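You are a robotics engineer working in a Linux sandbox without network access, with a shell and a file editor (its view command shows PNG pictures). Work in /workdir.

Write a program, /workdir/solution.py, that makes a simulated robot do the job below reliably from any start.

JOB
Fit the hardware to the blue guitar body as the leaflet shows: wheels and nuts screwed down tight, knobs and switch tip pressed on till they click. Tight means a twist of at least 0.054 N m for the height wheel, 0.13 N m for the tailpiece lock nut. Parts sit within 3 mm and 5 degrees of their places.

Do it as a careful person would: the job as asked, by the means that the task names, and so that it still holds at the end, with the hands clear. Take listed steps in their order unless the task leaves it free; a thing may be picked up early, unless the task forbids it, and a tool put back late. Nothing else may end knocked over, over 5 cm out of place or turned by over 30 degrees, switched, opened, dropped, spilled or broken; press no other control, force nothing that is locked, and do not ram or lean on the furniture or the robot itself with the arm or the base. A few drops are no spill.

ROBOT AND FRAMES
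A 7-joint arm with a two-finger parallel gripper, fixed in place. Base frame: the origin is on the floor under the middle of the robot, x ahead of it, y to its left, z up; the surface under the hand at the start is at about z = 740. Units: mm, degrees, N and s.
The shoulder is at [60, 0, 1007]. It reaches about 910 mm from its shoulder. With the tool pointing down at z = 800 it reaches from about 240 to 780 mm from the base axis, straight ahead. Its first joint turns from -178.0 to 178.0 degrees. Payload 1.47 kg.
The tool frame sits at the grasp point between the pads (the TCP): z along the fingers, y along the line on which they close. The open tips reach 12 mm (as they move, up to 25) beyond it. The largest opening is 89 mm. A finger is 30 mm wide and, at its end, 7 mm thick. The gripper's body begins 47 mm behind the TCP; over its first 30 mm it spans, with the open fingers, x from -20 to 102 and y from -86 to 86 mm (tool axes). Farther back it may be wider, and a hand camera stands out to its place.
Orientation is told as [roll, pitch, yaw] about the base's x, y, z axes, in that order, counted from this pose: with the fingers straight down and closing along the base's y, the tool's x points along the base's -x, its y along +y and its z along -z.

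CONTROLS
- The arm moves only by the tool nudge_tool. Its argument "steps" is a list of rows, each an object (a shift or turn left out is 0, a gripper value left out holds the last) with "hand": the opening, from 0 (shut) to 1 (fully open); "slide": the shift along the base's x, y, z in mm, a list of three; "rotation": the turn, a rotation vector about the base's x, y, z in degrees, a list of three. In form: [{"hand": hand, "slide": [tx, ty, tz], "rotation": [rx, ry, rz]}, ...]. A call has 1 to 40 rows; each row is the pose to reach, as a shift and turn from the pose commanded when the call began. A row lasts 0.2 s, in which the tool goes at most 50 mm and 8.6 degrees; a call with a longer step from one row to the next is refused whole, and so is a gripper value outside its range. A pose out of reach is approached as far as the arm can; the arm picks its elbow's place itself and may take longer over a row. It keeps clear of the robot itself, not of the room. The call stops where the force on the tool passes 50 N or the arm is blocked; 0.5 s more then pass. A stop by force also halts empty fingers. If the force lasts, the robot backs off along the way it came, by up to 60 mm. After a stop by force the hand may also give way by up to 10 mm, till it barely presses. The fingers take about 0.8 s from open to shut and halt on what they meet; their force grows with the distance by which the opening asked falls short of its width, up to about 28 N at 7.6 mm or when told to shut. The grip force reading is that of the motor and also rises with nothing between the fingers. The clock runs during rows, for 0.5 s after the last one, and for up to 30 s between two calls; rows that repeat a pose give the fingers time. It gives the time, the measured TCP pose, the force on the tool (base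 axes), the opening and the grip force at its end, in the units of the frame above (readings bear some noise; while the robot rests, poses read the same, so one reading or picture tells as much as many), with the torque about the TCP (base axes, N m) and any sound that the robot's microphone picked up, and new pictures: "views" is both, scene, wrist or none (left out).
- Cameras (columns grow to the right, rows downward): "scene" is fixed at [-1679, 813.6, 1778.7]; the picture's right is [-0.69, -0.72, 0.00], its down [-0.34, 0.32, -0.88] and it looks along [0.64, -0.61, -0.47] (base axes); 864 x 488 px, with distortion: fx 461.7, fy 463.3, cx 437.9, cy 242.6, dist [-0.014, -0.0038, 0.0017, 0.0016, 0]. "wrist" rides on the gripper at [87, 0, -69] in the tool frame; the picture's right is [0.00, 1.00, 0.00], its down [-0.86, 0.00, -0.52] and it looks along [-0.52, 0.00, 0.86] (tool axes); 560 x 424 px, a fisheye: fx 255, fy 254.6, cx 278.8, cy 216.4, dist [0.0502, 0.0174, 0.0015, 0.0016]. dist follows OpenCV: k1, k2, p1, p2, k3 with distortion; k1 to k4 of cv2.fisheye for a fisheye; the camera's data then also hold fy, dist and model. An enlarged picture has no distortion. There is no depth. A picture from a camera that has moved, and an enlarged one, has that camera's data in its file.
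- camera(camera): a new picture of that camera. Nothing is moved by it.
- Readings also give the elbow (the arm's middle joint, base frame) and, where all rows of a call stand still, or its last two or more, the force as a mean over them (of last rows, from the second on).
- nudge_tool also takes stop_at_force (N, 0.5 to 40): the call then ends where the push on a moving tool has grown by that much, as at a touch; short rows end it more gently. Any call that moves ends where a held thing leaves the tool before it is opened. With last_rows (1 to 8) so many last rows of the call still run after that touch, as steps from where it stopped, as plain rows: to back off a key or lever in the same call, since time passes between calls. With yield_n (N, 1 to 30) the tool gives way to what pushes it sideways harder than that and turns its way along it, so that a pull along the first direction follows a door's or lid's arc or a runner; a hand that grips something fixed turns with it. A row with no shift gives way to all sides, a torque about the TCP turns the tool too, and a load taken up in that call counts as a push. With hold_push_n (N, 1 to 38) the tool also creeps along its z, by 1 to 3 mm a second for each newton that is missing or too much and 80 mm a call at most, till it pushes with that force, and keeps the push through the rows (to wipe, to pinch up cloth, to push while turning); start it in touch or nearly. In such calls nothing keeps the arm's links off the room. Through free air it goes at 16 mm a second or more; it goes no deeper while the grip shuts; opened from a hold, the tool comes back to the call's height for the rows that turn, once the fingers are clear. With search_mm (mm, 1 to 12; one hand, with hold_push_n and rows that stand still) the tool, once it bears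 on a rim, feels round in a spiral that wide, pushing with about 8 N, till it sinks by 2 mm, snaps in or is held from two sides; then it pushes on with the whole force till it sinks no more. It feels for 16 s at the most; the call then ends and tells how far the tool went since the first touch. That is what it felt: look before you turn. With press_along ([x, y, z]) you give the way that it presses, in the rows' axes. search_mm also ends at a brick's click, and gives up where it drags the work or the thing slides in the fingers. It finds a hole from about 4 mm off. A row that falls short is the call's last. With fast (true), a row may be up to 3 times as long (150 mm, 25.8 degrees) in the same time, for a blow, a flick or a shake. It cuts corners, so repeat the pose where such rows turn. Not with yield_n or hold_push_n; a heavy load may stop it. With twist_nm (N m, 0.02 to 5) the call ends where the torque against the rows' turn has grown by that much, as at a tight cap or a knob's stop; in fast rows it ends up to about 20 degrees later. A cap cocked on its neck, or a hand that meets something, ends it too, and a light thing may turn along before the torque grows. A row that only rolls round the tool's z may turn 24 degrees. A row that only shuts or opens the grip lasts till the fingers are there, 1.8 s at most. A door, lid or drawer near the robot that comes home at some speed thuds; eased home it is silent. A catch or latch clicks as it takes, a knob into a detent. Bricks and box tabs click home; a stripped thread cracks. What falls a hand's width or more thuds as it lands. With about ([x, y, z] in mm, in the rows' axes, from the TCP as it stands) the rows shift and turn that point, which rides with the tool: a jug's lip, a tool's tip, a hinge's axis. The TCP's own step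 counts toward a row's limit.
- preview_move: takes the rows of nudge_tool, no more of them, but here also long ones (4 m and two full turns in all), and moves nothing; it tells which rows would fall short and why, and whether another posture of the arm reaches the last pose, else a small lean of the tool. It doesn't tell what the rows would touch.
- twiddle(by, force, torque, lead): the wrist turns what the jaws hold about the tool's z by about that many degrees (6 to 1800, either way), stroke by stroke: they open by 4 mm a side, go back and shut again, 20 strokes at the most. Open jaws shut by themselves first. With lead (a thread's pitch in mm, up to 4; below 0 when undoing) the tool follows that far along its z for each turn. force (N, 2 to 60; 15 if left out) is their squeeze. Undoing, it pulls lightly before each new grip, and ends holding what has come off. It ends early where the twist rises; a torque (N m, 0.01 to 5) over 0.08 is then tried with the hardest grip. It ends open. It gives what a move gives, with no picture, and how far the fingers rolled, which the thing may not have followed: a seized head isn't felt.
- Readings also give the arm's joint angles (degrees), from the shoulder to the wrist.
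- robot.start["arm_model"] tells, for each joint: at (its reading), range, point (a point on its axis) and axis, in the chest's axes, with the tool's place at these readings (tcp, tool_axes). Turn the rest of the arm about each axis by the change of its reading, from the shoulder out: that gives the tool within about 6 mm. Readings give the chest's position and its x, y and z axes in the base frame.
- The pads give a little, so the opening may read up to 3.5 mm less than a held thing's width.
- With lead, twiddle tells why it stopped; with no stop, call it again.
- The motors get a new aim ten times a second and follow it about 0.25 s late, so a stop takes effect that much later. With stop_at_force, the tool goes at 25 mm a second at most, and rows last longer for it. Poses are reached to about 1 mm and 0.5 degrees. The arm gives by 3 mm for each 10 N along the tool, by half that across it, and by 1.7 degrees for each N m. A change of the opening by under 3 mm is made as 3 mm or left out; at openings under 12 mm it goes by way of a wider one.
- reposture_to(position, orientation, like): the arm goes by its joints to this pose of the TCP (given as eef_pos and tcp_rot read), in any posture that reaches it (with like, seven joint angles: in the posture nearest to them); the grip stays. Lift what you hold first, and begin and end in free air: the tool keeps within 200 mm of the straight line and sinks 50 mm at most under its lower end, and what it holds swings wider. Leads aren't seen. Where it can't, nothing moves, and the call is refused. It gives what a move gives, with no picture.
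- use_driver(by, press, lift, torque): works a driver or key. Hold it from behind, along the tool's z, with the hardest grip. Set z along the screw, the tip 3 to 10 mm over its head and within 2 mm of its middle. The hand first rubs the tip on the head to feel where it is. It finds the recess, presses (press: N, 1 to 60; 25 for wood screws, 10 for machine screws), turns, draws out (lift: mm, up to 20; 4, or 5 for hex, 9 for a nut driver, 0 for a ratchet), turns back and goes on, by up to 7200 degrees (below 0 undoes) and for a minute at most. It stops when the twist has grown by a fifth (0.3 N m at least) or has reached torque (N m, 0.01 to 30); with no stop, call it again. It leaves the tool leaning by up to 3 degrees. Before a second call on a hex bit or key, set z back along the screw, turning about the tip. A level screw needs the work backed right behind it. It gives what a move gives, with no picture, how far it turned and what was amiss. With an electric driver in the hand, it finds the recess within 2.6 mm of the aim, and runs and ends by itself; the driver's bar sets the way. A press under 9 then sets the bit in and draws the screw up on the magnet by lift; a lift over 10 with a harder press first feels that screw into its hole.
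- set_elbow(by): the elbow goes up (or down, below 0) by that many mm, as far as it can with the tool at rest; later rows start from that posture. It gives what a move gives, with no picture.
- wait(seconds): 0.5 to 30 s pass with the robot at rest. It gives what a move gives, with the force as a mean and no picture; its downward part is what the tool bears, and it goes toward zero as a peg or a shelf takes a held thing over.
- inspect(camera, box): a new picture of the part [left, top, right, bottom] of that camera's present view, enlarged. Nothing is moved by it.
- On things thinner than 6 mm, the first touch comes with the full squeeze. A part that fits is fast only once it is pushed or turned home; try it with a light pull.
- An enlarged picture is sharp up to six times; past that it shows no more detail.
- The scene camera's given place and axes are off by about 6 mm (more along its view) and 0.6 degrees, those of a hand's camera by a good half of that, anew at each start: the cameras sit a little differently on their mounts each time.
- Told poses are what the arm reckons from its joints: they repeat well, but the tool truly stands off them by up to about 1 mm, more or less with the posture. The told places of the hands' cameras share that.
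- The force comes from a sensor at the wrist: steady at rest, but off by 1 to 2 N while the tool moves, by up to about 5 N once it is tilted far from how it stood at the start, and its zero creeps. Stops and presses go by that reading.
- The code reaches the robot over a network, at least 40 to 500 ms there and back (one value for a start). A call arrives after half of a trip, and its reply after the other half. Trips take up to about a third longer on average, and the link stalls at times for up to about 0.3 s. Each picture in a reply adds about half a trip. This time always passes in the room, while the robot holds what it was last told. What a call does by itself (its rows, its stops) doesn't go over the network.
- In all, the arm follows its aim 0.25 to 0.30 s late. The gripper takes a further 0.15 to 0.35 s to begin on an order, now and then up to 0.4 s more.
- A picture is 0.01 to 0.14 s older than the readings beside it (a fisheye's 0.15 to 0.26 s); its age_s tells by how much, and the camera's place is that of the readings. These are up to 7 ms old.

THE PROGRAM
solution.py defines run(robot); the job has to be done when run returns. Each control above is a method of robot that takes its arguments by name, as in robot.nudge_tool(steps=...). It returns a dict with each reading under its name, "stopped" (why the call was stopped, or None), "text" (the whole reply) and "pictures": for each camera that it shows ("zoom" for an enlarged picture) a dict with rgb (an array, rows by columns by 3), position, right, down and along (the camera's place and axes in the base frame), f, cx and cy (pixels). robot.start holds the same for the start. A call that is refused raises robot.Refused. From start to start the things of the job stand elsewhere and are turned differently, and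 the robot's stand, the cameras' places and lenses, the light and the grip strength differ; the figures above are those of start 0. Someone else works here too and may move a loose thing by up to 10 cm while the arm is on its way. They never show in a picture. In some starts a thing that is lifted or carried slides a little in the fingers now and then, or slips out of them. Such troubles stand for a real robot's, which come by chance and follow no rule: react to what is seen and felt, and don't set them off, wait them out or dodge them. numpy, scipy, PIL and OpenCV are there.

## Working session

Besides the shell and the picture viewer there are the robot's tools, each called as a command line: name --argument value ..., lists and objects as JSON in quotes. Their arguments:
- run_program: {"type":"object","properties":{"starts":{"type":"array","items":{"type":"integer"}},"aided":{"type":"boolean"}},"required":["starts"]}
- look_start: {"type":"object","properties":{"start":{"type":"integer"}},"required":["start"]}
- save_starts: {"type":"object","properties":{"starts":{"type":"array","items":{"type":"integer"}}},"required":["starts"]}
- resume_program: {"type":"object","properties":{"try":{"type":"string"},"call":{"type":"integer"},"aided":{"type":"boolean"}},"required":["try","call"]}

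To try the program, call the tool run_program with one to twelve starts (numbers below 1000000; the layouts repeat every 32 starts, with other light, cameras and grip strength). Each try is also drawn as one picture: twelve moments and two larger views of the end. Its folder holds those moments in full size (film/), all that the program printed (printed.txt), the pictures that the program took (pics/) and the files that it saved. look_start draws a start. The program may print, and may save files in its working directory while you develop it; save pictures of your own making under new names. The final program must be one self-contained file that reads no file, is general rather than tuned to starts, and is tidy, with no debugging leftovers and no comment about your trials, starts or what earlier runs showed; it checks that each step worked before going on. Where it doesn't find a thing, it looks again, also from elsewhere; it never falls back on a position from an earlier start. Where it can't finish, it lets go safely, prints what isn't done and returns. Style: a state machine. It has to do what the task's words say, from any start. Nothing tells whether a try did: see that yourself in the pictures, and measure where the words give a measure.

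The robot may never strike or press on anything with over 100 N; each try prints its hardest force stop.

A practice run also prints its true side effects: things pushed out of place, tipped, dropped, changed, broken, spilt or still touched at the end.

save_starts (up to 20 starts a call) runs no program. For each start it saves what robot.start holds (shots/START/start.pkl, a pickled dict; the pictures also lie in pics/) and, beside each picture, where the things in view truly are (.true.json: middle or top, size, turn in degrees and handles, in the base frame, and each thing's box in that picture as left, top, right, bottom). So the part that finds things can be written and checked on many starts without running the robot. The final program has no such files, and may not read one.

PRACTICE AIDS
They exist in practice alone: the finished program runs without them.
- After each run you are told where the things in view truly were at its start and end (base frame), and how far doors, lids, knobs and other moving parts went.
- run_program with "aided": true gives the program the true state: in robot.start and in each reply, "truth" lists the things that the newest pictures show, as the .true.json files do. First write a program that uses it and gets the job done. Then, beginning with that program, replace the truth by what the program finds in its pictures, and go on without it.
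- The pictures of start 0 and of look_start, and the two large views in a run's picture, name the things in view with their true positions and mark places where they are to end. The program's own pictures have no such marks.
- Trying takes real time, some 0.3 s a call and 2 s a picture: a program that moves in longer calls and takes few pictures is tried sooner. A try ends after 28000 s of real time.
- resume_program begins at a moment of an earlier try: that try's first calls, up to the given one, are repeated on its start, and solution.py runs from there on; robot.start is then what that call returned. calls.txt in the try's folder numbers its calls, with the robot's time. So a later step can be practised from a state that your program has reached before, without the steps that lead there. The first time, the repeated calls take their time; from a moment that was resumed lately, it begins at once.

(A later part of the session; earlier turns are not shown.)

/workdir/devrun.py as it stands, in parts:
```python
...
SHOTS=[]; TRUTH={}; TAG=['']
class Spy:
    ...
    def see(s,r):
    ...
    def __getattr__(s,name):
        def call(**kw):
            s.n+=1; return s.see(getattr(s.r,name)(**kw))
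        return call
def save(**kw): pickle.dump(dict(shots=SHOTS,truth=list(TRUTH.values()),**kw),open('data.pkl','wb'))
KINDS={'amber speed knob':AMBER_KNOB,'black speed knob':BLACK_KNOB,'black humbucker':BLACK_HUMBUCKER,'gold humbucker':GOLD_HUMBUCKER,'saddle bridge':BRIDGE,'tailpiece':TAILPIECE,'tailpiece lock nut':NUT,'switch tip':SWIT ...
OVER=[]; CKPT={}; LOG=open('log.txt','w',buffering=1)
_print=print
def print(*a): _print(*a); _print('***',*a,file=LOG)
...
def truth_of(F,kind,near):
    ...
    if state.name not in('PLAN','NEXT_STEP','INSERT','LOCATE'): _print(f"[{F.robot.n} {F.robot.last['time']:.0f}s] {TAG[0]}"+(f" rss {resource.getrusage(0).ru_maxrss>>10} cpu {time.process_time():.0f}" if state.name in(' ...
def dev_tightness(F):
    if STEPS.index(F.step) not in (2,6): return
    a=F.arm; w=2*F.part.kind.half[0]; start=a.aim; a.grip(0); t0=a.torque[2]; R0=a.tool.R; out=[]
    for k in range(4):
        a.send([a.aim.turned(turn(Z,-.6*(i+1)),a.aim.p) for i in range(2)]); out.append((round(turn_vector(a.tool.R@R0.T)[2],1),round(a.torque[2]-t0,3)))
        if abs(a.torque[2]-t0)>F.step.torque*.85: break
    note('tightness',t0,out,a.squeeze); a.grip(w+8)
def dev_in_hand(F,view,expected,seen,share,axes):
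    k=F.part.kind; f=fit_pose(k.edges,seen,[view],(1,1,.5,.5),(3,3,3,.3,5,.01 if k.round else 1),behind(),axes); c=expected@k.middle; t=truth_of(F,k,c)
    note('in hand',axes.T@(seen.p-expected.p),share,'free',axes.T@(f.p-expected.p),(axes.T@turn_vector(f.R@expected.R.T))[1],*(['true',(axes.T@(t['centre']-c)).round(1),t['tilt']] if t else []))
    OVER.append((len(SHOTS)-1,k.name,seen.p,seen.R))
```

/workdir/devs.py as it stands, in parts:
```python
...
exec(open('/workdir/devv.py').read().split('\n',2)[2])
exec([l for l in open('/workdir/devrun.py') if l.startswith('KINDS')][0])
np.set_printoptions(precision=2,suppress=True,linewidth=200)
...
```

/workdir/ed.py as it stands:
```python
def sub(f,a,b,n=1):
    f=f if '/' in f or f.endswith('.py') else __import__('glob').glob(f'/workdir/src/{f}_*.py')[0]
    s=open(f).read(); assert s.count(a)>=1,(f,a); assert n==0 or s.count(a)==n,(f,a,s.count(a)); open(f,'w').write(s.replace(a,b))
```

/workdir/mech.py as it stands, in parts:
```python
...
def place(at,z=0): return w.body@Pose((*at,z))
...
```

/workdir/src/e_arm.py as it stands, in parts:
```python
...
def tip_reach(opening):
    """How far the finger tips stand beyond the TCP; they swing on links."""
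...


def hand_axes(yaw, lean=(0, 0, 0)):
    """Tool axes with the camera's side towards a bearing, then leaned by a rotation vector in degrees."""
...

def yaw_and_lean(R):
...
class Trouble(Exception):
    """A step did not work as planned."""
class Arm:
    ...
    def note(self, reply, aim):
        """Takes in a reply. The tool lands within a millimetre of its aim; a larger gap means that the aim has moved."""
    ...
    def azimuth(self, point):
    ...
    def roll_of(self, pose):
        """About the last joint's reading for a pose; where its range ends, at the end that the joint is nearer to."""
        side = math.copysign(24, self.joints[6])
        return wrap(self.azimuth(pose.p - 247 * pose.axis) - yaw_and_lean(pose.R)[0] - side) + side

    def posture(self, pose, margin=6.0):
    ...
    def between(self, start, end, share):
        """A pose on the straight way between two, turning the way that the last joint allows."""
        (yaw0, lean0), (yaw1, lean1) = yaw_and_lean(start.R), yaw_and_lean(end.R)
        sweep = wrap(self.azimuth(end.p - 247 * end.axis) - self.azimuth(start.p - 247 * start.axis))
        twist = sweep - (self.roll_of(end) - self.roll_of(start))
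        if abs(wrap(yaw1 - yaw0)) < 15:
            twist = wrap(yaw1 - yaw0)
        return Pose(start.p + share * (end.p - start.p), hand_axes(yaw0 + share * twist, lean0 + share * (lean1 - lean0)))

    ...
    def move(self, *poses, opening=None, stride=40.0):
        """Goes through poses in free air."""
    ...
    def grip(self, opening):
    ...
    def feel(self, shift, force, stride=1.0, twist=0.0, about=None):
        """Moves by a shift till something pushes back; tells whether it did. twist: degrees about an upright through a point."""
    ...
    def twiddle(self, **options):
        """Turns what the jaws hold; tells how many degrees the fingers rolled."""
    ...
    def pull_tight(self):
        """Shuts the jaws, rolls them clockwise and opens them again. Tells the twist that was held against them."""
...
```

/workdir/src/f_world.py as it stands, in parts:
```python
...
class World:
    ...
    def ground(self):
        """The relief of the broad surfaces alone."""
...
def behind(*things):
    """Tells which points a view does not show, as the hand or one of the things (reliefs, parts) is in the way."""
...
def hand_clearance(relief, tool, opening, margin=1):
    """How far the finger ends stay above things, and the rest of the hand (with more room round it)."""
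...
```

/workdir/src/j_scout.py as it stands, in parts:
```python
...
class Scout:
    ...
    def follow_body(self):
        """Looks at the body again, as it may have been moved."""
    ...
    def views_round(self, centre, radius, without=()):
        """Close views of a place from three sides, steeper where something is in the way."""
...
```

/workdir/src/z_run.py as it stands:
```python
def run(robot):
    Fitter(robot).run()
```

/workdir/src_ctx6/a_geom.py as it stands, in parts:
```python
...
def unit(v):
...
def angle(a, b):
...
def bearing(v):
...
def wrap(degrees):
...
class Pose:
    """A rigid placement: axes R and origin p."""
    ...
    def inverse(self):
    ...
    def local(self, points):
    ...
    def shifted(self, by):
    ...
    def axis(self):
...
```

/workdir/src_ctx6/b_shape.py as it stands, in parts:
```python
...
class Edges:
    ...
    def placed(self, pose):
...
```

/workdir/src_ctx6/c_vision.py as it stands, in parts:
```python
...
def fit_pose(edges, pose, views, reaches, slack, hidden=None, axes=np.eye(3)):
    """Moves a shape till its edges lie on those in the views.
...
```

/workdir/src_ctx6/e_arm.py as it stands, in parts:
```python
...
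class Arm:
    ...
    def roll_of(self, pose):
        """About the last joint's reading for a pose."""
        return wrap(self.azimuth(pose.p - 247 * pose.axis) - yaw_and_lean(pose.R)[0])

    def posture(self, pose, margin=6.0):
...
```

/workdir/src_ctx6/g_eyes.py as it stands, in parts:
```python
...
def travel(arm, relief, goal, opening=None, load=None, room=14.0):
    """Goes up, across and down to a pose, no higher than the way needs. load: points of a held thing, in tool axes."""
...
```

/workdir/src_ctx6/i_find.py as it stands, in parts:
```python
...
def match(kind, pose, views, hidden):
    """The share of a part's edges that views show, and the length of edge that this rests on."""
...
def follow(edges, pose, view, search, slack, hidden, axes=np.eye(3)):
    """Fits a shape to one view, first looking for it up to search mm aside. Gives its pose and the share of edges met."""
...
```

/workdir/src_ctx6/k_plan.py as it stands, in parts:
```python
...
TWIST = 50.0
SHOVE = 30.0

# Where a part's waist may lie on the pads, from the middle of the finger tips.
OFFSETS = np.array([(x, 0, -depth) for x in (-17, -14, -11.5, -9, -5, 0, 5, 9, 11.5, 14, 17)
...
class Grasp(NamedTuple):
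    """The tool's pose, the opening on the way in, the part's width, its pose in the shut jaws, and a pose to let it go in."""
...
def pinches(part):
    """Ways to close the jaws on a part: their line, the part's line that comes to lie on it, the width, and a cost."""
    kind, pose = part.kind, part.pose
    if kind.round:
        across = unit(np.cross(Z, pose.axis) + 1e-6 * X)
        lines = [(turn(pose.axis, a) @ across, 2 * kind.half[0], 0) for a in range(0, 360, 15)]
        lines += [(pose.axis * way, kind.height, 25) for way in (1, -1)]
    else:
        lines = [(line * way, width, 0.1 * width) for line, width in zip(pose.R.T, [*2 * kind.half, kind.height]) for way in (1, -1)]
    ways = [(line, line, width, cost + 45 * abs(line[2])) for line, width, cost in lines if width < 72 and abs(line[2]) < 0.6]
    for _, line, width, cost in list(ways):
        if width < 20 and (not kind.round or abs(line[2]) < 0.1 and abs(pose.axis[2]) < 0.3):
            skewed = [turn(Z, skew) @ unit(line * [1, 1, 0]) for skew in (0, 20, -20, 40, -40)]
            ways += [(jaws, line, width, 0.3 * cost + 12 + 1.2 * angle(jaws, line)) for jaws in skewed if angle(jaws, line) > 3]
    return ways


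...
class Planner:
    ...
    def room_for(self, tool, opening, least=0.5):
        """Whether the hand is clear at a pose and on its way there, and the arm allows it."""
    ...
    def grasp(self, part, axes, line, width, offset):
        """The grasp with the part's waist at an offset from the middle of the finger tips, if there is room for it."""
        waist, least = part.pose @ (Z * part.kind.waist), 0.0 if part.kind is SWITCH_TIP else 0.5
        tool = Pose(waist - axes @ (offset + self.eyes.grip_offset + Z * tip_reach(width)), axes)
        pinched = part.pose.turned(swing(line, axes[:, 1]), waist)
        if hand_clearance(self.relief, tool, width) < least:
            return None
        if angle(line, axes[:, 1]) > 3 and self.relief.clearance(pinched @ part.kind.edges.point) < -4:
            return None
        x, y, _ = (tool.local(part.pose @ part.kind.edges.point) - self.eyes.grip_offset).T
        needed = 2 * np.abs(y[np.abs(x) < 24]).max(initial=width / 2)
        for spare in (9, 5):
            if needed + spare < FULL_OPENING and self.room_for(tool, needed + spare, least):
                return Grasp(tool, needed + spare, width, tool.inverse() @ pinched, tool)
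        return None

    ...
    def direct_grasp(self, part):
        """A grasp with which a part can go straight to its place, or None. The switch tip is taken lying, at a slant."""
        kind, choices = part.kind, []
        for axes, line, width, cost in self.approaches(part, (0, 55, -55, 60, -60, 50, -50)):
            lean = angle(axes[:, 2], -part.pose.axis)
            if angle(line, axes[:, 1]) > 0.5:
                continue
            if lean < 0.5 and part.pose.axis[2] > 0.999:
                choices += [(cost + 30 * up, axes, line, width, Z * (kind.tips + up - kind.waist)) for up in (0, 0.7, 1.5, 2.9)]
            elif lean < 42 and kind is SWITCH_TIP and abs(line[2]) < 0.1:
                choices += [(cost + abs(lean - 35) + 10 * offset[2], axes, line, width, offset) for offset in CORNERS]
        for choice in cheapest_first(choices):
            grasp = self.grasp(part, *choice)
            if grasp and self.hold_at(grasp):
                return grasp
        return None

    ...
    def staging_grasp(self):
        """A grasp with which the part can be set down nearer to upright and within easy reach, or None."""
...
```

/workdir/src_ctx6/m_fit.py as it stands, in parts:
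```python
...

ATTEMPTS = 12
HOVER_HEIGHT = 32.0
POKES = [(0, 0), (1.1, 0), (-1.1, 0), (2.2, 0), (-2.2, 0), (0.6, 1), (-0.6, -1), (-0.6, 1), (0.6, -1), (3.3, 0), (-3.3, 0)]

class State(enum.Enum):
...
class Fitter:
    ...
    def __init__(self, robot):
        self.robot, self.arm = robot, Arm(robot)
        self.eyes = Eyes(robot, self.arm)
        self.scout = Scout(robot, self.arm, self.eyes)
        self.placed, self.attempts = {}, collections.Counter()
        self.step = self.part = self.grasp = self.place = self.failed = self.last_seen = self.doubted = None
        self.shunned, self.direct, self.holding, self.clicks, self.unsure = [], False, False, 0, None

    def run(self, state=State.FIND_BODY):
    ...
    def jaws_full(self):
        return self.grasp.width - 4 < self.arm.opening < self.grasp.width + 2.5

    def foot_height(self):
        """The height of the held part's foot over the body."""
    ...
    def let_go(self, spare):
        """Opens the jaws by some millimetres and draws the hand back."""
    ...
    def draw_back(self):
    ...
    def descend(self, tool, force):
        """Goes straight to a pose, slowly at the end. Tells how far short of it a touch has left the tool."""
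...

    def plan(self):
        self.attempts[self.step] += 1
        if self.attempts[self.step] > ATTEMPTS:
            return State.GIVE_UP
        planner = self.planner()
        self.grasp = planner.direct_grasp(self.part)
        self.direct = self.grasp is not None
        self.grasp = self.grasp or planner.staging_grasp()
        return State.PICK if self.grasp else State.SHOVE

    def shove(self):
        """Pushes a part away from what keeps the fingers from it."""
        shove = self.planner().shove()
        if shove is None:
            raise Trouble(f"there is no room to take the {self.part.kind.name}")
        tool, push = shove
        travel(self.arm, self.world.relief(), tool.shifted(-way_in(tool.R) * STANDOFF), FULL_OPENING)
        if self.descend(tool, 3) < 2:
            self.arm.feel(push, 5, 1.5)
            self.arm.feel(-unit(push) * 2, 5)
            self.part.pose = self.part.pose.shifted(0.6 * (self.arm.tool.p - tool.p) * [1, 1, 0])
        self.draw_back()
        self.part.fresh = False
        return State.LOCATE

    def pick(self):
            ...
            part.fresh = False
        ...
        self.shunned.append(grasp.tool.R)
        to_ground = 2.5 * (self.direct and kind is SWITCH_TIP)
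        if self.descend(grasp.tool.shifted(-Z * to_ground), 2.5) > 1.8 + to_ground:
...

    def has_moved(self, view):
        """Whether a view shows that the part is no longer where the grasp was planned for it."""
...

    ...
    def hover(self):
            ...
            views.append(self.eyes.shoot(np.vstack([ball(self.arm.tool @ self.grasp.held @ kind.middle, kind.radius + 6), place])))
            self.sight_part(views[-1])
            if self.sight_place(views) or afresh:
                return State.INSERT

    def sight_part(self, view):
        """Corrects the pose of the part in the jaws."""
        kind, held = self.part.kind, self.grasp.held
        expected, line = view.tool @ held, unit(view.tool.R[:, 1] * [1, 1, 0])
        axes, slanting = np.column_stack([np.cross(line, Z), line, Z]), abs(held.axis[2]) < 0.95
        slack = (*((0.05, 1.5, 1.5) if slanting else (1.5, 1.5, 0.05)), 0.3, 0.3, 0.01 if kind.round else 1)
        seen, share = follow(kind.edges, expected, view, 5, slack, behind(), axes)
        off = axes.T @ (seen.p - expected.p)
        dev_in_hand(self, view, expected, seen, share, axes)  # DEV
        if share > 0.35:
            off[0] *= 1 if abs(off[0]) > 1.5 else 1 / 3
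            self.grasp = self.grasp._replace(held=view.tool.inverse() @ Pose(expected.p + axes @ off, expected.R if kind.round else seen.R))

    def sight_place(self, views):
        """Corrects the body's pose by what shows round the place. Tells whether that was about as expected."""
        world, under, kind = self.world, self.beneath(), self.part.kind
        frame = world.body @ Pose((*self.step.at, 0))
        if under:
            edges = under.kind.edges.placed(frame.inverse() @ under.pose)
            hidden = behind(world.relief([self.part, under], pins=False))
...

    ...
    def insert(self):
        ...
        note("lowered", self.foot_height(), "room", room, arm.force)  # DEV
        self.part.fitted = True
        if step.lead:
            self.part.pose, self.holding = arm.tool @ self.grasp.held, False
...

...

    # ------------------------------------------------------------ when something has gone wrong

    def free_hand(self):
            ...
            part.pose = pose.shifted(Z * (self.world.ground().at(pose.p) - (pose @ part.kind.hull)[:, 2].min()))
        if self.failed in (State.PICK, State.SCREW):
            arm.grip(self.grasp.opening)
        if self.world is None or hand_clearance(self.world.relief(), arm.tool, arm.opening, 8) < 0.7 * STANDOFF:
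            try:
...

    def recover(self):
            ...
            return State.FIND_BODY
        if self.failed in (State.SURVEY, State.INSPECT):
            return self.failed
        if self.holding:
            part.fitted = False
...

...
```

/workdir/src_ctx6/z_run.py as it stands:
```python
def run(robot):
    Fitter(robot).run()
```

```bash
cd /workdir && cat > e2.py <<'E'
from ed import sub
sub('e','''        """About the last joint's reading for a pose; where its range ends, at the end that the joint is nearer to."""
        side = math.copysign(24, self.joints[6])
        return wrap(self.azimuth(pose.p - 247 * pose.axis) - yaw_and_lean(pose.R)[0] - side) + side
''','''        """About the last joint's reading for a pose."""
        return wrap(self.azimuth(pose.p - 247 * pose.axis) - yaw_and_lean(pose.R)[0])
''')
sub('e','''        twist = sweep - (self.roll_of(end) - self.roll_of(start))
''','''        near = self.joints[6] if start is self.aim else 0
        twist = sweep - self.roll_of(end) + near + wrap(self.roll_of(start) - near)
''')
s=open('src/m_fit.py').read()
def between(a,b,new):
    global s
    i=s.index(a); j=s.index(b,i); s=s[:i]+new+s[j:]
s=s.replace("POKES = [(0, 0), (1.1, 0), (-1.1, 0), (2.2, 0), (-2.2, 0), (0.6, 1), (-0.6, -1), (-0.6, 1), (0.6, -1), (3.3, 0), (-3.3, 0)]",
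"POKES = [(0, 0), (1.1, 0), (-1.1, 0), (0.5, 1), (-0.5, -1), (-0.5, 1), (0.5, -1), (2.2, 0), (-2.2, 0)]")
between('    def plan(self):','    def shove(self):','''    def plan(self):
        self.attempts[self.step] += 1
        if self.attempts[self.step] > ATTEMPTS:
            return State.GIVE_UP
        rest = self.rest_of_step()
        if rest:
            return rest
        planner = self.planner()
        self.grasp = planner.direct_grasp(self.part)
        self.direct = self.grasp is not None
        self.grasp = self.grasp or planner.staging_grasp()
        return State.PICK if self.grasp else State.SHOVE

''')
between('        to_ground = 2.5 *','    def has_moved','''        to_ground = 2.5 * (hand_clearance(self.world.ground(), grasp.tool, grasp.opening, 0) < 1.2 and kind in (SWITCH_TIP, SWITCH_RING))
        if self.descend(grasp.tool.shifted(-Z * to_ground), 2.5) > 1.8 + to_ground:
            raise Trouble(f"the fingers met something on their way to the {kind.name}")
        note("ground", hand_clearance(self.world.ground(), arm.tool, arm.opening, 0), arm.stopped is not None) if to_ground else None  # DEV
        before = arm.tool  # DEV
        arm.grip(0)
        held = arm.tool.inverse() @ grasp.tool @ grasp.held
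        self.grasp = grasp._replace(held=held.shifted(Y * (grasp.held @ (Z * kind.waist) - held @ (Z * kind.waist))))
        note("gripped", arm.opening, "of", grasp.width, "F", arm.force, "lean", angle(grasp.tool.axis, -Z), "moved", arm.tool.p - before.p)  # DEV
        if not self.jaws_full():
            raise Trouble(f"the jaws shut to {arm.opening:.1f} mm, not to the width of the {kind.name}")
        self.holding, self.clicks = True, arm.clicks
        self.draw_back()
        return State.HOVER if self.direct else State.RESTAGE

''')
s=s.replace('''        return self.grasp.width - 4 < self.arm.opening < self.grasp.width + 2.5
''','''        """Whether the jaws are as wide as the part; a thin one may sit between the finger ends, just beyond the pads."""
        return self.grasp.width - (7 if self.part.kind is SWITCH_RING else 4) < self.arm.opening < self.grasp.width + 2.5
''')
s=s.replace('''            self.sight_part(views[-1])
            if self.sight_place''','''            if not self.sight_part(views[-1]) and self.attempts[self.step] < 4 and kind is not SWITCH_RING:
                return State.RESTAGE
            if self.sight_place''')
between('    def sight_part(self','    def sight_place','''    def sight_part(self, view):
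        """Corrects the pose of the part in the jaws. Tells whether that is well known now.

        To an upright hand's camera, a part that sits higher looks like one that sits farther away: each gets its share.
        """
        kind, held = self.part.kind, self.grasp.held
        expected, line = view.tool @ held, unit(view.tool.R[:, 1] * [1, 1, 0])
        axes, slanting = np.column_stack([np.cross(line, Z), line, Z]), abs(held.axis[2]) < 0.95
        slack = (*((0.05, 1.5, 1.5) if slanting else (1.5, 1.5, 0.05)), 0.3, 0.3, 0.01 if kind.round else 1)
        seen, share = follow(kind.edges, expected, view, 5, slack, behind(), axes)
        off = axes.T @ (seen.p - expected.p)
        dev_in_hand(self, view, expected, seen, share, axes)  # DEV
        if share < 0.35:
            return False
        shift = axes @ (off if slanting else (0.35 * off[0], off[1], 0.5 * off[0]))
        self.grasp = self.grasp._replace(held=view.tool.inverse() @ Pose(expected.p + shift, expected.R if kind.round else seen.R))
        return np.linalg.norm(off) < 2.8

''')
between('''        self.part.fitted = True
        if step.lead:''','    # ------------------------------------------------------------ when something','''        if step.snug and self.foot_height() < step.snug - 2:
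            raise Trouble(f"the {step.kind.name} has gone down beside its pin")
        self.part.fitted, axes = True, (arm.tool @ self.grasp.held).R
        if step.lead:
            self.holding = False
        else:
            self.let_go(spare)
        self.part.pose = Pose(self.world.body @ (*self.place.p[:2], step.snug or step.home), axes)
        return State.SCREW if step.lead else State.PRESS if step.clicks else State.CHECK

    def screw(self):
        """Turns the part down its thread, and pulls it till it holds against more than its torque."""
        arm, step, body, part, kind = self.arm, self.step, self.world.body, self.part, self.part.kind
        width, axes = 2 * kind.half[0], hand_axes(arm.azimuth(part.centre))
        height = max(body.local(part.pose.p)[2], step.home)

        def at(foot):
            return Pose(body @ (*step.at, foot + kind.tips + tip_reach(width)) - axes @ self.eyes.grip_offset, axes)

        arm.grip(width + 8)
        if np.linalg.norm(arm.tool.p - at(height).p) > 5:
            travel(arm, self.world.relief(), at(height + STANDOFF))
            if self.descend(at(height), 3) > 2:
                raise Trouble(f"the fingers met something on their way to the {kind.name}")
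        arm.move(at(height))
        for _ in range(7):
            turns = np.clip((height - step.home) / step.lead + 0.5, 1, 3)
            lead = np.clip((height - step.home) / turns, 0.02, step.lead)
            rolled = arm.twiddle(by=float(360 * turns), lead=float(lead), force=15, torque=step.torque + 0.03)
            note("twiddle", turns, height, arm.stopped, rolled, arm.joints[6])  # DEV
            if arm.opening < width:
                raise Trouble(f"the {kind.name} is not between the jaws")
            height = max(height - lead * rolled / 360, step.home)
            part.pose, at_end = body @ Pose((*step.at, height)), arm.stopped or height < step.home + 0.1
            arm.move(at(height))
            dev_yaw(self) if at_end else None  # DEV
            part.fast = bool(at_end) and arm.pull_tight() > step.torque + 0.015
            dev_yaw(self) if at_end else None  # DEV
            if part.fast:
                self.draw_back()
                return State.CHECK
        raise Trouble(f"the {kind.name} does not come tight")

    def press(self):
        """Presses the part home from above with the finger tips, harder each time till it clicks."""
        arm, step, part, relief = self.arm, self.step, self.part, self.world.relief([self.part])
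        foot = self.world.body.local(part.pose.p)[2]
        opening = 0 if step.kind is SWITCH_TIP else 6
        top = self.world.body @ (*step.at, foot + step.kind.height + tip_reach(opening))
        tools = [Pose(top - R @ self.eyes.grip_offset, R) for R in map(hand_axes, range(0, 360, 30))]
        tool = min(tools, key=lambda tool: abs(arm.roll_of(tool)) + 1000 * (hand_clearance(relief, tool, opening) < 5))
        travel(arm, self.world.relief(), tool.shifted(Z * 15), opening)
        is_there = self.descend(tool.shifted(Z * (step.home - foot - 4)), 2.5) > 2
        note("press touch", self.world.body.local(arm.tool.p)[2] - tip_reach(opening) - step.kind.height)  # DEV
        for force in (20, 29, 38) if is_there else ():
            arm.feel(-Z * (force / 3 + 8), force, 0.5)
            note("press", force, self.world.body.local(arm.tool.p)[2] - tip_reach(opening) - step.kind.height, arm.force, arm.clicks - self.clicks)  # DEV
            arm.move(tool.shifted(Z), stride=3)
            part.fast = arm.clicks > self.clicks
            if part.fast:
                part.pose = Pose(self.world.body @ (*step.at, step.home), part.pose.R)
                break
        self.draw_back()
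        return State.CHECK

    def rest_of_step(self):
        """The state that carries the step on if the part, as it has been seen, is on its place; or else None."""
        step, part, body = self.step, self.part, self.world.body
        off = body.local(part.pose.p) - (*step.at, step.home)
        askew = 0 if part.kind.round else abs(wrap(2 * bearing(body.R.T @ part.pose.R[:, 0])) / 2)
        caught = off[2] < (step.caught - step.home + 0.5 if step.snug else 2.2)
        note("seat", off, angle(part.pose.axis, Z), askew) if np.linalg.norm(off) < 30 else None  # DEV
        part.fitted = np.hypot(*off[:2]) < 2.4 and max(angle(part.pose.axis, Z), askew) < 4 and caught
        if not part.fitted:
            return None
        if step.snug and not (part.fast and off[2] < 2.2):
            return State.SCREW if step.lead else State.PRESS
        self.placed[step] = part
        return State.NEXT_STEP

    def check(self):
        """Looks whether the part sits at its place. If it does not seem to, the body itself may have moved."""
        world, part, kind = self.world, self.part, self.part.kind
        self.attempts[self.step] += 1
        if self.attempts[self.step] > ATTEMPTS:
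            return State.GIVE_UP
        self.placed.pop(self.step, None)
        self.arm.grip(FULL_OPENING)
        for afresh in (False, True):
            if afresh:
                self.scout.follow_body()
            views = self.scout.views_round(part.centre, kind.radius + 13, [part])
            hidden, expected = behind(world.relief([part], pins=False)), part.pose
            fits = [fit_pose(kind.edges, expected.shifted(Z * up), views, (2, 2, 1.2, 1.2, 0.7, 0.5, 0.5), (2, 2, 2, 3, 3, 3), hidden)
                    for up in (0, 3, 6)]
            share, part.pose = max(((match(kind, fit, views, hidden)[0], fit) for fit in fits), key=lambda fit: fit[0])
            note("check", share, len(views), end="")  # DEV
            OVER.append((len(SHOTS) - 1, kind.name, part.pose.p, part.pose.R))  # DEV
            rest = share > 0.42 and self.rest_of_step()
            if rest:
                return rest
            part.pose, part.fitted = expected, True
        print(f"The {kind.name} does not sit at its place")
        part.fitted = part.fresh = False
        return State.LOCATE

    def inspect(self):
        """At the end, checks once more each part that nothing holds down."""
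        if not self.unchecked:
            return State.DONE
        self.step = self.unchecked.pop(0)
        self.part, self.shunned = self.placed[self.step], []
        return State.CHECK

''')
s=s.replace('''        self.shunned, self.direct, self.holding, self.clicks, self.unsure = [], False, False, 0, None
''','''        self.shunned, self.direct, self.holding, self.clicks = [], False, False, 0
        self.unchecked = [step for step in STEPS if step.kind in (BRIDGE, PICKUP_RING, SWITCH_RING)]
''')
s=s.replace('''        if self.failed in (State.SURVEY, State.INSPECT):
            return self.failed
''','''        if self.failed is State.SURVEY:
            return State.SURVEY
''')
s=s.replace("ATTEMPTS = 12","ATTEMPTS = 16")
open('src/m_fit.py','w').write(s)
E
./py e2.py; sed -n '/def pick/,/def has_moved/p' src/m_fit.py
```

```text
    def pick(self):
        arm, part, grasp, kind = self.arm, self.part, self.grasp, self.part.kind
        travel(arm, self.world.relief(), grasp.tool.shifted(-way_in(grasp.tool.R) * STANDOFF), grasp.opening)
        if self.has_moved(self.eyes.shoot(ball(part.centre, kind.radius + 10))):
            part.fresh = False
            return State.LOCATE
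        self.shunned.append(grasp.tool.R)
        to_ground = 2.5 * (hand_clearance(self.world.ground(), grasp.tool, grasp.opening, 0) < 1.2 and kind in (SWITCH_TIP, SWITCH_RING))
        if self.descend(grasp.tool.shifted(-Z * to_ground), 2.5) > 1.8 + to_ground:
            raise Trouble(f"the fingers met something on their way to the {kind.name}")
        note("ground", hand_clearance(self.world.ground(), arm.tool, arm.opening, 0), arm.stopped is not None) if to_ground else None  # DEV
        before = arm.tool  # DEV
        arm.grip(0)
        held = arm.tool.inverse() @ grasp.tool @ grasp.held
        self.grasp = grasp._replace(held=held.shifted(Y * (grasp.held @ (Z * kind.waist) - held @ (Z * kind.waist))))
        note("gripped", arm.opening, "of", grasp.width, "F", arm.force, "lean", angle(grasp.tool.axis, -Z), "moved", arm.tool.p - before.p)  # DEV
        if not self.jaws_full():
            raise Trouble(f"the jaws shut to {arm.opening:.1f} mm, not to the width of the {kind.name}")
        self.holding, self.clicks = True, arm.clicks
        self.draw_back()
        return State.HOVER if self.direct else State.RESTAGE

    def has_moved(self, view):
```

```bash
cd /workdir && cat > e3.py <<'E'
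from ed import sub
sub('m','''            part.pose, part.fitted = expected, True
        print(''','''            part.pose, part.fitted = expected, True
        if part.fast:
            self.placed[self.step] = part
            return State.NEXT_STEP
        print(''')
sub('m','''"""Looks whether the part sits at its place. If it does not seem to, the body itself may have moved."""''',
'''"""Looks whether the part sits at its place; if it does not seem to, the body may have moved.

        A part that has clicked or come tight counts as fitted unless it is seen to stand too high.
        """''')
sub('m','''        if self.failed in (State.PICK, State.SCREW):
            arm.grip(self.grasp.opening)
''','''        if self.failed in (State.PICK, State.SCREW):
            arm.grip(self.grasp.opening if self.failed is State.PICK else 2 * part.kind.half[0] + 8)
''')
sub('k','''    ways = [(line, line, width, cost + 45 * abs(line[2])) for line, width, cost in lines if width < 72 and abs(line[2]) < 0.6]
''','''    ways = [(line, line, width, cost + 45 * abs(line[2])) for line, width, cost in lines if abs(line[2]) < 0.6 and width < WIDEST]
''')
sub('k','''SHOVE = 30.0
''','''SHOVE = 30.0
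WIDEST = FULL_OPENING - 2.5
''')
sub('k','''        for spare in (9, 5):
            if needed + spare < FULL_OPENING and self.room_for(tool, needed + spare, least):
                return Grasp(tool, needed + spare, width, tool.inverse() @ pinched, tool)
''','''        for opening in (min(needed + spare, FULL_OPENING) for spare in (9, 5)):
            if needed < WIDEST and self.room_for(tool, opening, least):
                return Grasp(tool, opening, width, tool.inverse() @ pinched, tool)
''')
sub('k','''            if angle(line, axes[:, 1]) > 0.5:
                continue
            if lean < 0.5 and part.pose.axis[2] > 0.999:
                choices += [(cost + 30 * up, axes, line, width, Z * (kind.tips + up - kind.waist)) for up in (0, 0.7, 1.5, 2.9)]
''','''            if angle(line, axes[:, 1]) > 0.5 or width > FULL_OPENING - 9:
                continue
            if lean < 0.5 and part.pose.axis[2] > 0.999:
                choices += [(cost + 30 * up + 9 * abs(x), axes, line, width, np.array([x, 0, kind.tips + up - kind.waist]))
                            for up in (0, 0.7, 1.5, 2.9) for x in (0, 5, -5, 9, -9)]
''')
s=open('devrun.py').read()
i=s.index('def dev_tightness'); j=s.index('def dev_in_hand')
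s=s[:i]+'''def dev_yaw(F):
    F.robot.r.camera(camera='wrist') if False else None
    if not F.robot.truth: return
    r=F.robot.camera(camera='wrist'); SHOTS.pop(); t=truth_of(F,F.part.kind,F.part.centre)
    note('yaw',t and (t['yaw'],t['foot_top_z'][0]),end='')
'''.replace("    F.robot.r.camera(camera='wrist') if False else None\n","")+s[j:]
s=s.replace("""            s.n+=1; return s.see(getattr(s.r,name)(**kw))
""","""            s.n+=1; r=s.see(getattr(s.r,name)(**kw))
            if 'eef_pos' in r and name not in('inspect','camera'):
                st=kw.get('steps'); a=dict(kw,steps=(len(st),st[0].get('hand'),np.round(st[-1]['slide'],1).tolist(),np.round(st[-1]['rotation'],1).tolist())) if st else kw
                _print(s.n,r['time'],TAG[0],name,*a.values(),'->',r['eef_pos'],r['tcp_rot'],'F',r['contact_force'],'w',r['gripper_width'],'j',r['joint angles'][2::2],(r['stopped'] or '')[:60],file=TRACE)
            return r
""").replace("LOG=open('log.txt','w',buffering=1)","LOG=open('log.txt','w',buffering=1); TRACE=open('trace.txt','w',buffering=1)")
open('devrun.py','w').write(s)
E
./py e3.py; sed -n '/def has_moved/,/def restage/p' src/m_fit.py | head -3; time ./py t_plan.py 9 15 6 8 13 3 | cut -c1-260
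```

```text
    def has_moved(self, view):
        """Whether a view shows that the part is no longer where the grasp was planned for it."""
        part = self.part
9 bridge T90 r743 | pick50 cz-0.0 w13/26 off[-14.  -3.] put54 T36 drop0.0 DIRECT lean0 off[ 0.  -3.7] 1s
9 gold humbucker T0 r761 | pick20 cz-0.0 w70/79 off[ 0. -5.] put12 T8 drop0.0 DIRECT lean0 off[-0.  2.] 0s
9 amber knob T180 r664 | pick60 cz0.0 w25/34 off[-11.5  -4. ] put18 T102 drop0.0 | pick10 cz0.0 w25/34 off[ 9.  -6.5] put36 T44 drop0.0 DIRECT lean0 off[ 0.  -3.5] 1s
15 tailpiece T90 r455 | pick20 cz0.0 w11/20 off[ 9. -5.] put48 T42 drop0.0 DIRECT lean0 off[ 0. -4.] 0s
15 gold humbucker T90 r840 | pick40 cz-0.0 w26/36 off[-0. -5.] put54 T36 drop0.0 DIRECT lean0 off[0. 2.] 0s
15 amber knob T47 r756 | pick20 cz0.0 w25/34 off[-11.5  -8. ] put54 T13 drop0.0 DIRECT lean0 off[-0.  -3.5] 0s
15 black knob T0 r768 | pick20 cz0.0 w25/34 off[-9. -3.] put12 T8 drop0.0 DIRECT lean0 off[-0.  -3.5] 0s
15 switch tip T89 r646 DIRECT lean55 off[-13.  -4.] 0s
6 bridge T15 r651 | pick12 cz0.2 w13/18 off[-5. -8.] put0 T9 drop-0.0 DIRECT lean0 off[-0.  -3.7] 0s
6 lock nut T180 r380 | pick10 cz0.0 w17/22 off[-5. -2.] put60 T110 drop2.0 | pick0 cz0.0 w17/26 off[-11.5  -6.5] put60 T30 drop0.0 DIRECT lean0 off[-0.  -2.6] 1s
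6 lock nut T180 r300 | pick10 cz-0.0 w17/26 off[-5. -2.] put60 T110 drop2.1 | pick0 cz0.0 w17/26 off[-11.5  -6.5] put60 T30 drop0.0 DIRECT lean0 off[ 0.  -2.6] 1s
6 switch tip T89 r728 | pick10 cz0.0 w16/24 off[-9. -3.] put0 T90 drop-0.0 DIRECT lean55 off[-13.  -4.] 1s
8 bridge T0 r397 | pick0 cz-0.0 w86/89 off[ 5. -4.] put0 T0 drop-0.0 DIRECT lean0 off[ 0.  -3.7] 0s
8 gold humbucker T16 r758 | pick15 cz0.2 w70/79 off[-0. -5.] put18 T4 drop0.0 DIRECT lean0 off[-0.  2.] 0s
8 switch tip T89 r593 | pick0 cz0.0 w10/19 off[ 0. -4.] put0 T89 drop0.0 DIRECT lean55 off[-13.  -4.] 1s
13 bridge T0 r755 | pick20 cz0.0 w86/89 off[-9. -2.] put12 T8 drop0.0 DIRECT lean0 off[ 0.  -3.7] 0s
13 gold humbucker T24 r832 | pick30 cz-0.0 w38/47 off[0. 6.] put48 T6 drop0.0 DIRECT lean0 off[-0.  2.] 0s
13 amber knob T0 r739 | pick10 cz0.0 w25/34 off[-5. -4.] put6 T4 drop0.0 DIRECT lean0 off[-0.  -3.5] 0s
13 switch tip T88 r626 | pick0 cz0.0 w10/19 off[-11.5  -4. ] put0 T88 drop0.0 DIRECT lean55 off[-13.  -4.] 1s
3 lock nut T90 r347 | pick0 cz-0.0 w11/21 off[11.5 -2. ] put48 T42 drop4.6 DIRECT lean0 off[ 0.  -2.6] 1s
3 amber knob T43 r293 | pick10 cz-0.2 w25/34 off[11.5 -5. ] put30 T12 drop0.0 DIRECT lean0 off[ 0.  -3.5] 0s
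3 switch tip T88 r571 | pick20 cz0.0 w16/28 off[-17.  -4.] put0 T90 drop0.0 DIRECT lean55 off[-13.  -4.] 1s
real	0m11.121s
user	0m20.039s
sys	0m0.268s
```

```bash
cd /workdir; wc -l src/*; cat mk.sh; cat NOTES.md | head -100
```

```text
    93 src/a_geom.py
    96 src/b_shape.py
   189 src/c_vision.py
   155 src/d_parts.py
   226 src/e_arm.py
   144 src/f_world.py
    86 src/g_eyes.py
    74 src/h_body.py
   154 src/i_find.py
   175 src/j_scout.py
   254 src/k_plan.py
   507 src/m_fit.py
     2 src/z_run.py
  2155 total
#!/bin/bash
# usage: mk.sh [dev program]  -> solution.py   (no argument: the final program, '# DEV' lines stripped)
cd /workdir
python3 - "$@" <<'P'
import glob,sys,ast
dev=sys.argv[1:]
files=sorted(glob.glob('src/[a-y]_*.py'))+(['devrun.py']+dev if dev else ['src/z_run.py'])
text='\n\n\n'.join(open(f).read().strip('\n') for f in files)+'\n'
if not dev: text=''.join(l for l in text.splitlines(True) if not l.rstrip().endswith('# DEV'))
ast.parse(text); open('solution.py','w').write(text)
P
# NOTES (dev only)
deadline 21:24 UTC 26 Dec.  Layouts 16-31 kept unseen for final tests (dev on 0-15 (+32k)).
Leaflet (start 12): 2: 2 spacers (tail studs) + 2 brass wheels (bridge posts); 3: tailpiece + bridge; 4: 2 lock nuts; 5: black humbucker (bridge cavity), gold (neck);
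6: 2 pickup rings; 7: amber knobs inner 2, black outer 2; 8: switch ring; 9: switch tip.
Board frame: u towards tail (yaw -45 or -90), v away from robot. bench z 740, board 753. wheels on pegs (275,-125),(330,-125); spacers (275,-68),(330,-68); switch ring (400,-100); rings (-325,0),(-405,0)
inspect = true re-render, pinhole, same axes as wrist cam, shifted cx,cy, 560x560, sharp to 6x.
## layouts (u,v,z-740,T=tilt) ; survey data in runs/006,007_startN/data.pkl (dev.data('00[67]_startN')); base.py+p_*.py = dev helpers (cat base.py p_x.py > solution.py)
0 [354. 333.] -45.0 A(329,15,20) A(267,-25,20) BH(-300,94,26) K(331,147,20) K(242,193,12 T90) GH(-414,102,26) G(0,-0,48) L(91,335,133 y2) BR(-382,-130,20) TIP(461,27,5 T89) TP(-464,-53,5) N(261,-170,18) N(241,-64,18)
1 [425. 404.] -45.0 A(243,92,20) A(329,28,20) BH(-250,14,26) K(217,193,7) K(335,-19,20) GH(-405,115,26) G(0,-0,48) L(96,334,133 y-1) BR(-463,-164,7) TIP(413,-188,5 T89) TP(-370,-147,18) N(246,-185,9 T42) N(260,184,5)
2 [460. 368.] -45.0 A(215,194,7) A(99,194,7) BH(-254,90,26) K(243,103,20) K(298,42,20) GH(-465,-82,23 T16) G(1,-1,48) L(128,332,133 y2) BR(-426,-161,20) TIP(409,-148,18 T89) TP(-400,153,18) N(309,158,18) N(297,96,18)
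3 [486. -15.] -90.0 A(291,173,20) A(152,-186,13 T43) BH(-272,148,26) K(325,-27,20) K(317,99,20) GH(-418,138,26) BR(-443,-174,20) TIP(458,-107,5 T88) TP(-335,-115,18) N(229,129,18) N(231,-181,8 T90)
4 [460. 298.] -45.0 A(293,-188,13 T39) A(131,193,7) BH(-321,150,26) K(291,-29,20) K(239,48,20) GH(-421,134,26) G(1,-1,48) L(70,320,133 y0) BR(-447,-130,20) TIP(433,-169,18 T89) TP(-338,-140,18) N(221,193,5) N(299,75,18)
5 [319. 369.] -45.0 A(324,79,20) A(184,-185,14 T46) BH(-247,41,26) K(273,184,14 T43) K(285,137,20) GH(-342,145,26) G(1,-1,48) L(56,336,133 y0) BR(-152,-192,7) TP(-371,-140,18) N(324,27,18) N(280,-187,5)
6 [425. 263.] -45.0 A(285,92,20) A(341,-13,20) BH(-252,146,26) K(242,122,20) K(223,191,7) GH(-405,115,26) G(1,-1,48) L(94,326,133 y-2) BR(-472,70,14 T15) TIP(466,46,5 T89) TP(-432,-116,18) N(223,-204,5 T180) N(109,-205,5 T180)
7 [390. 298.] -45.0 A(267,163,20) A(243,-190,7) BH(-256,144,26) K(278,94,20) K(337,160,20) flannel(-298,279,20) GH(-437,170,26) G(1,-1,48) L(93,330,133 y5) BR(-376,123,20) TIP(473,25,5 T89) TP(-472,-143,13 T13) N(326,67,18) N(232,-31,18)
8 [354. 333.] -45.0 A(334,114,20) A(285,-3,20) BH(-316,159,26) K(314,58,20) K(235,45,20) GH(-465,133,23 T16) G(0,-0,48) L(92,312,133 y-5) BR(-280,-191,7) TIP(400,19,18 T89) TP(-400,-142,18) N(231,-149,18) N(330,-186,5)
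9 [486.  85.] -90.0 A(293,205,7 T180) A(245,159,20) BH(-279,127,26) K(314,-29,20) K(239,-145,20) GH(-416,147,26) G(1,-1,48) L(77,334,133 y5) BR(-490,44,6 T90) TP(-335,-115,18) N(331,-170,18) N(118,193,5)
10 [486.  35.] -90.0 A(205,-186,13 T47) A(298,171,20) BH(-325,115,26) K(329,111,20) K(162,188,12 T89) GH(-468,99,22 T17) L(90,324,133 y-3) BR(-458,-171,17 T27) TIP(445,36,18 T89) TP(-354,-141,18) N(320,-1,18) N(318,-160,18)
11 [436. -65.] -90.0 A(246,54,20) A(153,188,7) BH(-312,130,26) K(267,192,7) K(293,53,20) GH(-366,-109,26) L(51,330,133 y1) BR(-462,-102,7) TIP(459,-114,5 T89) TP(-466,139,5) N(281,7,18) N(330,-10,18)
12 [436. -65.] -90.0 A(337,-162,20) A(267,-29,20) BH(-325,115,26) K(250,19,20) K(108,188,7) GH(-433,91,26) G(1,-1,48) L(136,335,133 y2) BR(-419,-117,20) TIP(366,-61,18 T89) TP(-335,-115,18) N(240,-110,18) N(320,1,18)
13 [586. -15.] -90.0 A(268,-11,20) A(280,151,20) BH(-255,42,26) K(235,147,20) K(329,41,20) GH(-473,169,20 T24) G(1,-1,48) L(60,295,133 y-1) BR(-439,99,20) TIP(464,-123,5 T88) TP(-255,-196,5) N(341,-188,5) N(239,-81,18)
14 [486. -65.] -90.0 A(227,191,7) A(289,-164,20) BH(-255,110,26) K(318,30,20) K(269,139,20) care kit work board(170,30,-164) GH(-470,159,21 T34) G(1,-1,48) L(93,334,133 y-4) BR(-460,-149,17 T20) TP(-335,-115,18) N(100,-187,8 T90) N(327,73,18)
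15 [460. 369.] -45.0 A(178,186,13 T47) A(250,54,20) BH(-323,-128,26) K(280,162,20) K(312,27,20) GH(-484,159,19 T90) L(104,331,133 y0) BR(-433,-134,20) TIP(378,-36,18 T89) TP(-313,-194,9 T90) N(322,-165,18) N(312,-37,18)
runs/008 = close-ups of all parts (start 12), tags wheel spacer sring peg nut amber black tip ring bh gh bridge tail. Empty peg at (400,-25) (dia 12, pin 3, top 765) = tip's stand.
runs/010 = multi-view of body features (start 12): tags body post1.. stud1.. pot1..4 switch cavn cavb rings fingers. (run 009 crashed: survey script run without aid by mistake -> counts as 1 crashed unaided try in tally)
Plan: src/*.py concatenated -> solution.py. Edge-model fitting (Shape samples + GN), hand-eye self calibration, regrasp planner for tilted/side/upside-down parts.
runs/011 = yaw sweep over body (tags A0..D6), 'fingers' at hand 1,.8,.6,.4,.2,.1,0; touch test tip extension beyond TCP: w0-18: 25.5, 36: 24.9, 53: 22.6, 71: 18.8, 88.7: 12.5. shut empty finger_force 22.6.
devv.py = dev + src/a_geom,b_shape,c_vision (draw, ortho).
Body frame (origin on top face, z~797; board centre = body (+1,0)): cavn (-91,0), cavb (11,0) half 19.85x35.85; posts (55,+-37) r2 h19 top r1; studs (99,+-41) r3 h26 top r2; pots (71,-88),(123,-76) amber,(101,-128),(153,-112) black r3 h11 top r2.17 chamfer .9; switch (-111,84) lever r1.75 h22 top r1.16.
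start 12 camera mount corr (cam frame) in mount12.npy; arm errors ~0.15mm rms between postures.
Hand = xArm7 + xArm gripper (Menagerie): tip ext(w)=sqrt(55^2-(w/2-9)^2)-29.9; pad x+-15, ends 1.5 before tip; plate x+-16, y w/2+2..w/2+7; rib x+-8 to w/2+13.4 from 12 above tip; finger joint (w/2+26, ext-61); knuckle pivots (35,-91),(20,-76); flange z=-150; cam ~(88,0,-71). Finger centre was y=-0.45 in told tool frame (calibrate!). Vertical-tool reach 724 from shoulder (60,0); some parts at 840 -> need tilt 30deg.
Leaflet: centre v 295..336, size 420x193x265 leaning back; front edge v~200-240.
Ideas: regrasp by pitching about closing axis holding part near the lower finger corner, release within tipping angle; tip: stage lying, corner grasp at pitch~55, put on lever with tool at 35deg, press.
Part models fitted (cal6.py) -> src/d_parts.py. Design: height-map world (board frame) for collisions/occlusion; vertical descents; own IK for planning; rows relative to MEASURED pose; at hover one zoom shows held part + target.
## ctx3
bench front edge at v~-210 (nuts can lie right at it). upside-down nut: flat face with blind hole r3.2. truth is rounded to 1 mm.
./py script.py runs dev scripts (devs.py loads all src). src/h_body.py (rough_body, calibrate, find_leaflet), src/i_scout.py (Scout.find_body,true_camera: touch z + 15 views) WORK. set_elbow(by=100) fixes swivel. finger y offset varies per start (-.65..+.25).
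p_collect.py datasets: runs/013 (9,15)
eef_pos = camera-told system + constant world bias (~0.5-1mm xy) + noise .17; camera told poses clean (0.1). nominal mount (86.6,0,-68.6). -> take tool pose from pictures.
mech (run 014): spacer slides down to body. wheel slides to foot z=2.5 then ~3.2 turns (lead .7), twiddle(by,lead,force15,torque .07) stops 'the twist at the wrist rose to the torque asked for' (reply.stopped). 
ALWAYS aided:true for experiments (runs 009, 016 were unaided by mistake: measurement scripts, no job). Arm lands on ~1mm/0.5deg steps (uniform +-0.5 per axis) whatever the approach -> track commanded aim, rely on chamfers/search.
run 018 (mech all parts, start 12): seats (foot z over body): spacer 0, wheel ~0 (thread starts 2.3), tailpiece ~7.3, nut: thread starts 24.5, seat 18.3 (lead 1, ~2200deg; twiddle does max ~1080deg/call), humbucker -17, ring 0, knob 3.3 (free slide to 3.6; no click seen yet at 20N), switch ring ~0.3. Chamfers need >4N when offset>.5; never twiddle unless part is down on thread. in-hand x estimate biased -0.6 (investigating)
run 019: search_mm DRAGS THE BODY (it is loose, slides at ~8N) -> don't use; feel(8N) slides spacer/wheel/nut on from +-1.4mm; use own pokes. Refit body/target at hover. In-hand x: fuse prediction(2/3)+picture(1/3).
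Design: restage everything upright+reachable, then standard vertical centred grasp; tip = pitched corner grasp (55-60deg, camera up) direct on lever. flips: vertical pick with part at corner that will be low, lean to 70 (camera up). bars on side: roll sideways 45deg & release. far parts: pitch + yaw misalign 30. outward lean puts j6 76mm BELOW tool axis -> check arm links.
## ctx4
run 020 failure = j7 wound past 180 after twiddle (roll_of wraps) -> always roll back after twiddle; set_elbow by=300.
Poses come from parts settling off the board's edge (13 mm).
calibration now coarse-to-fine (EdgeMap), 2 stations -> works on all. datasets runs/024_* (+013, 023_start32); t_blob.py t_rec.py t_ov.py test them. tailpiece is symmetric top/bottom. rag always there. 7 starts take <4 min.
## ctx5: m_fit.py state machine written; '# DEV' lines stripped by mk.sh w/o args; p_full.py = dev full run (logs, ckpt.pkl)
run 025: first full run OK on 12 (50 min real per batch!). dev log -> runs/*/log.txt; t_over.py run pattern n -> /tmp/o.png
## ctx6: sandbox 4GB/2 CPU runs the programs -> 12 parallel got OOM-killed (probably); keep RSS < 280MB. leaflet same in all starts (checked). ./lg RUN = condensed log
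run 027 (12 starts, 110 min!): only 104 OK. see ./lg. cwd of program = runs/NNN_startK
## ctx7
```

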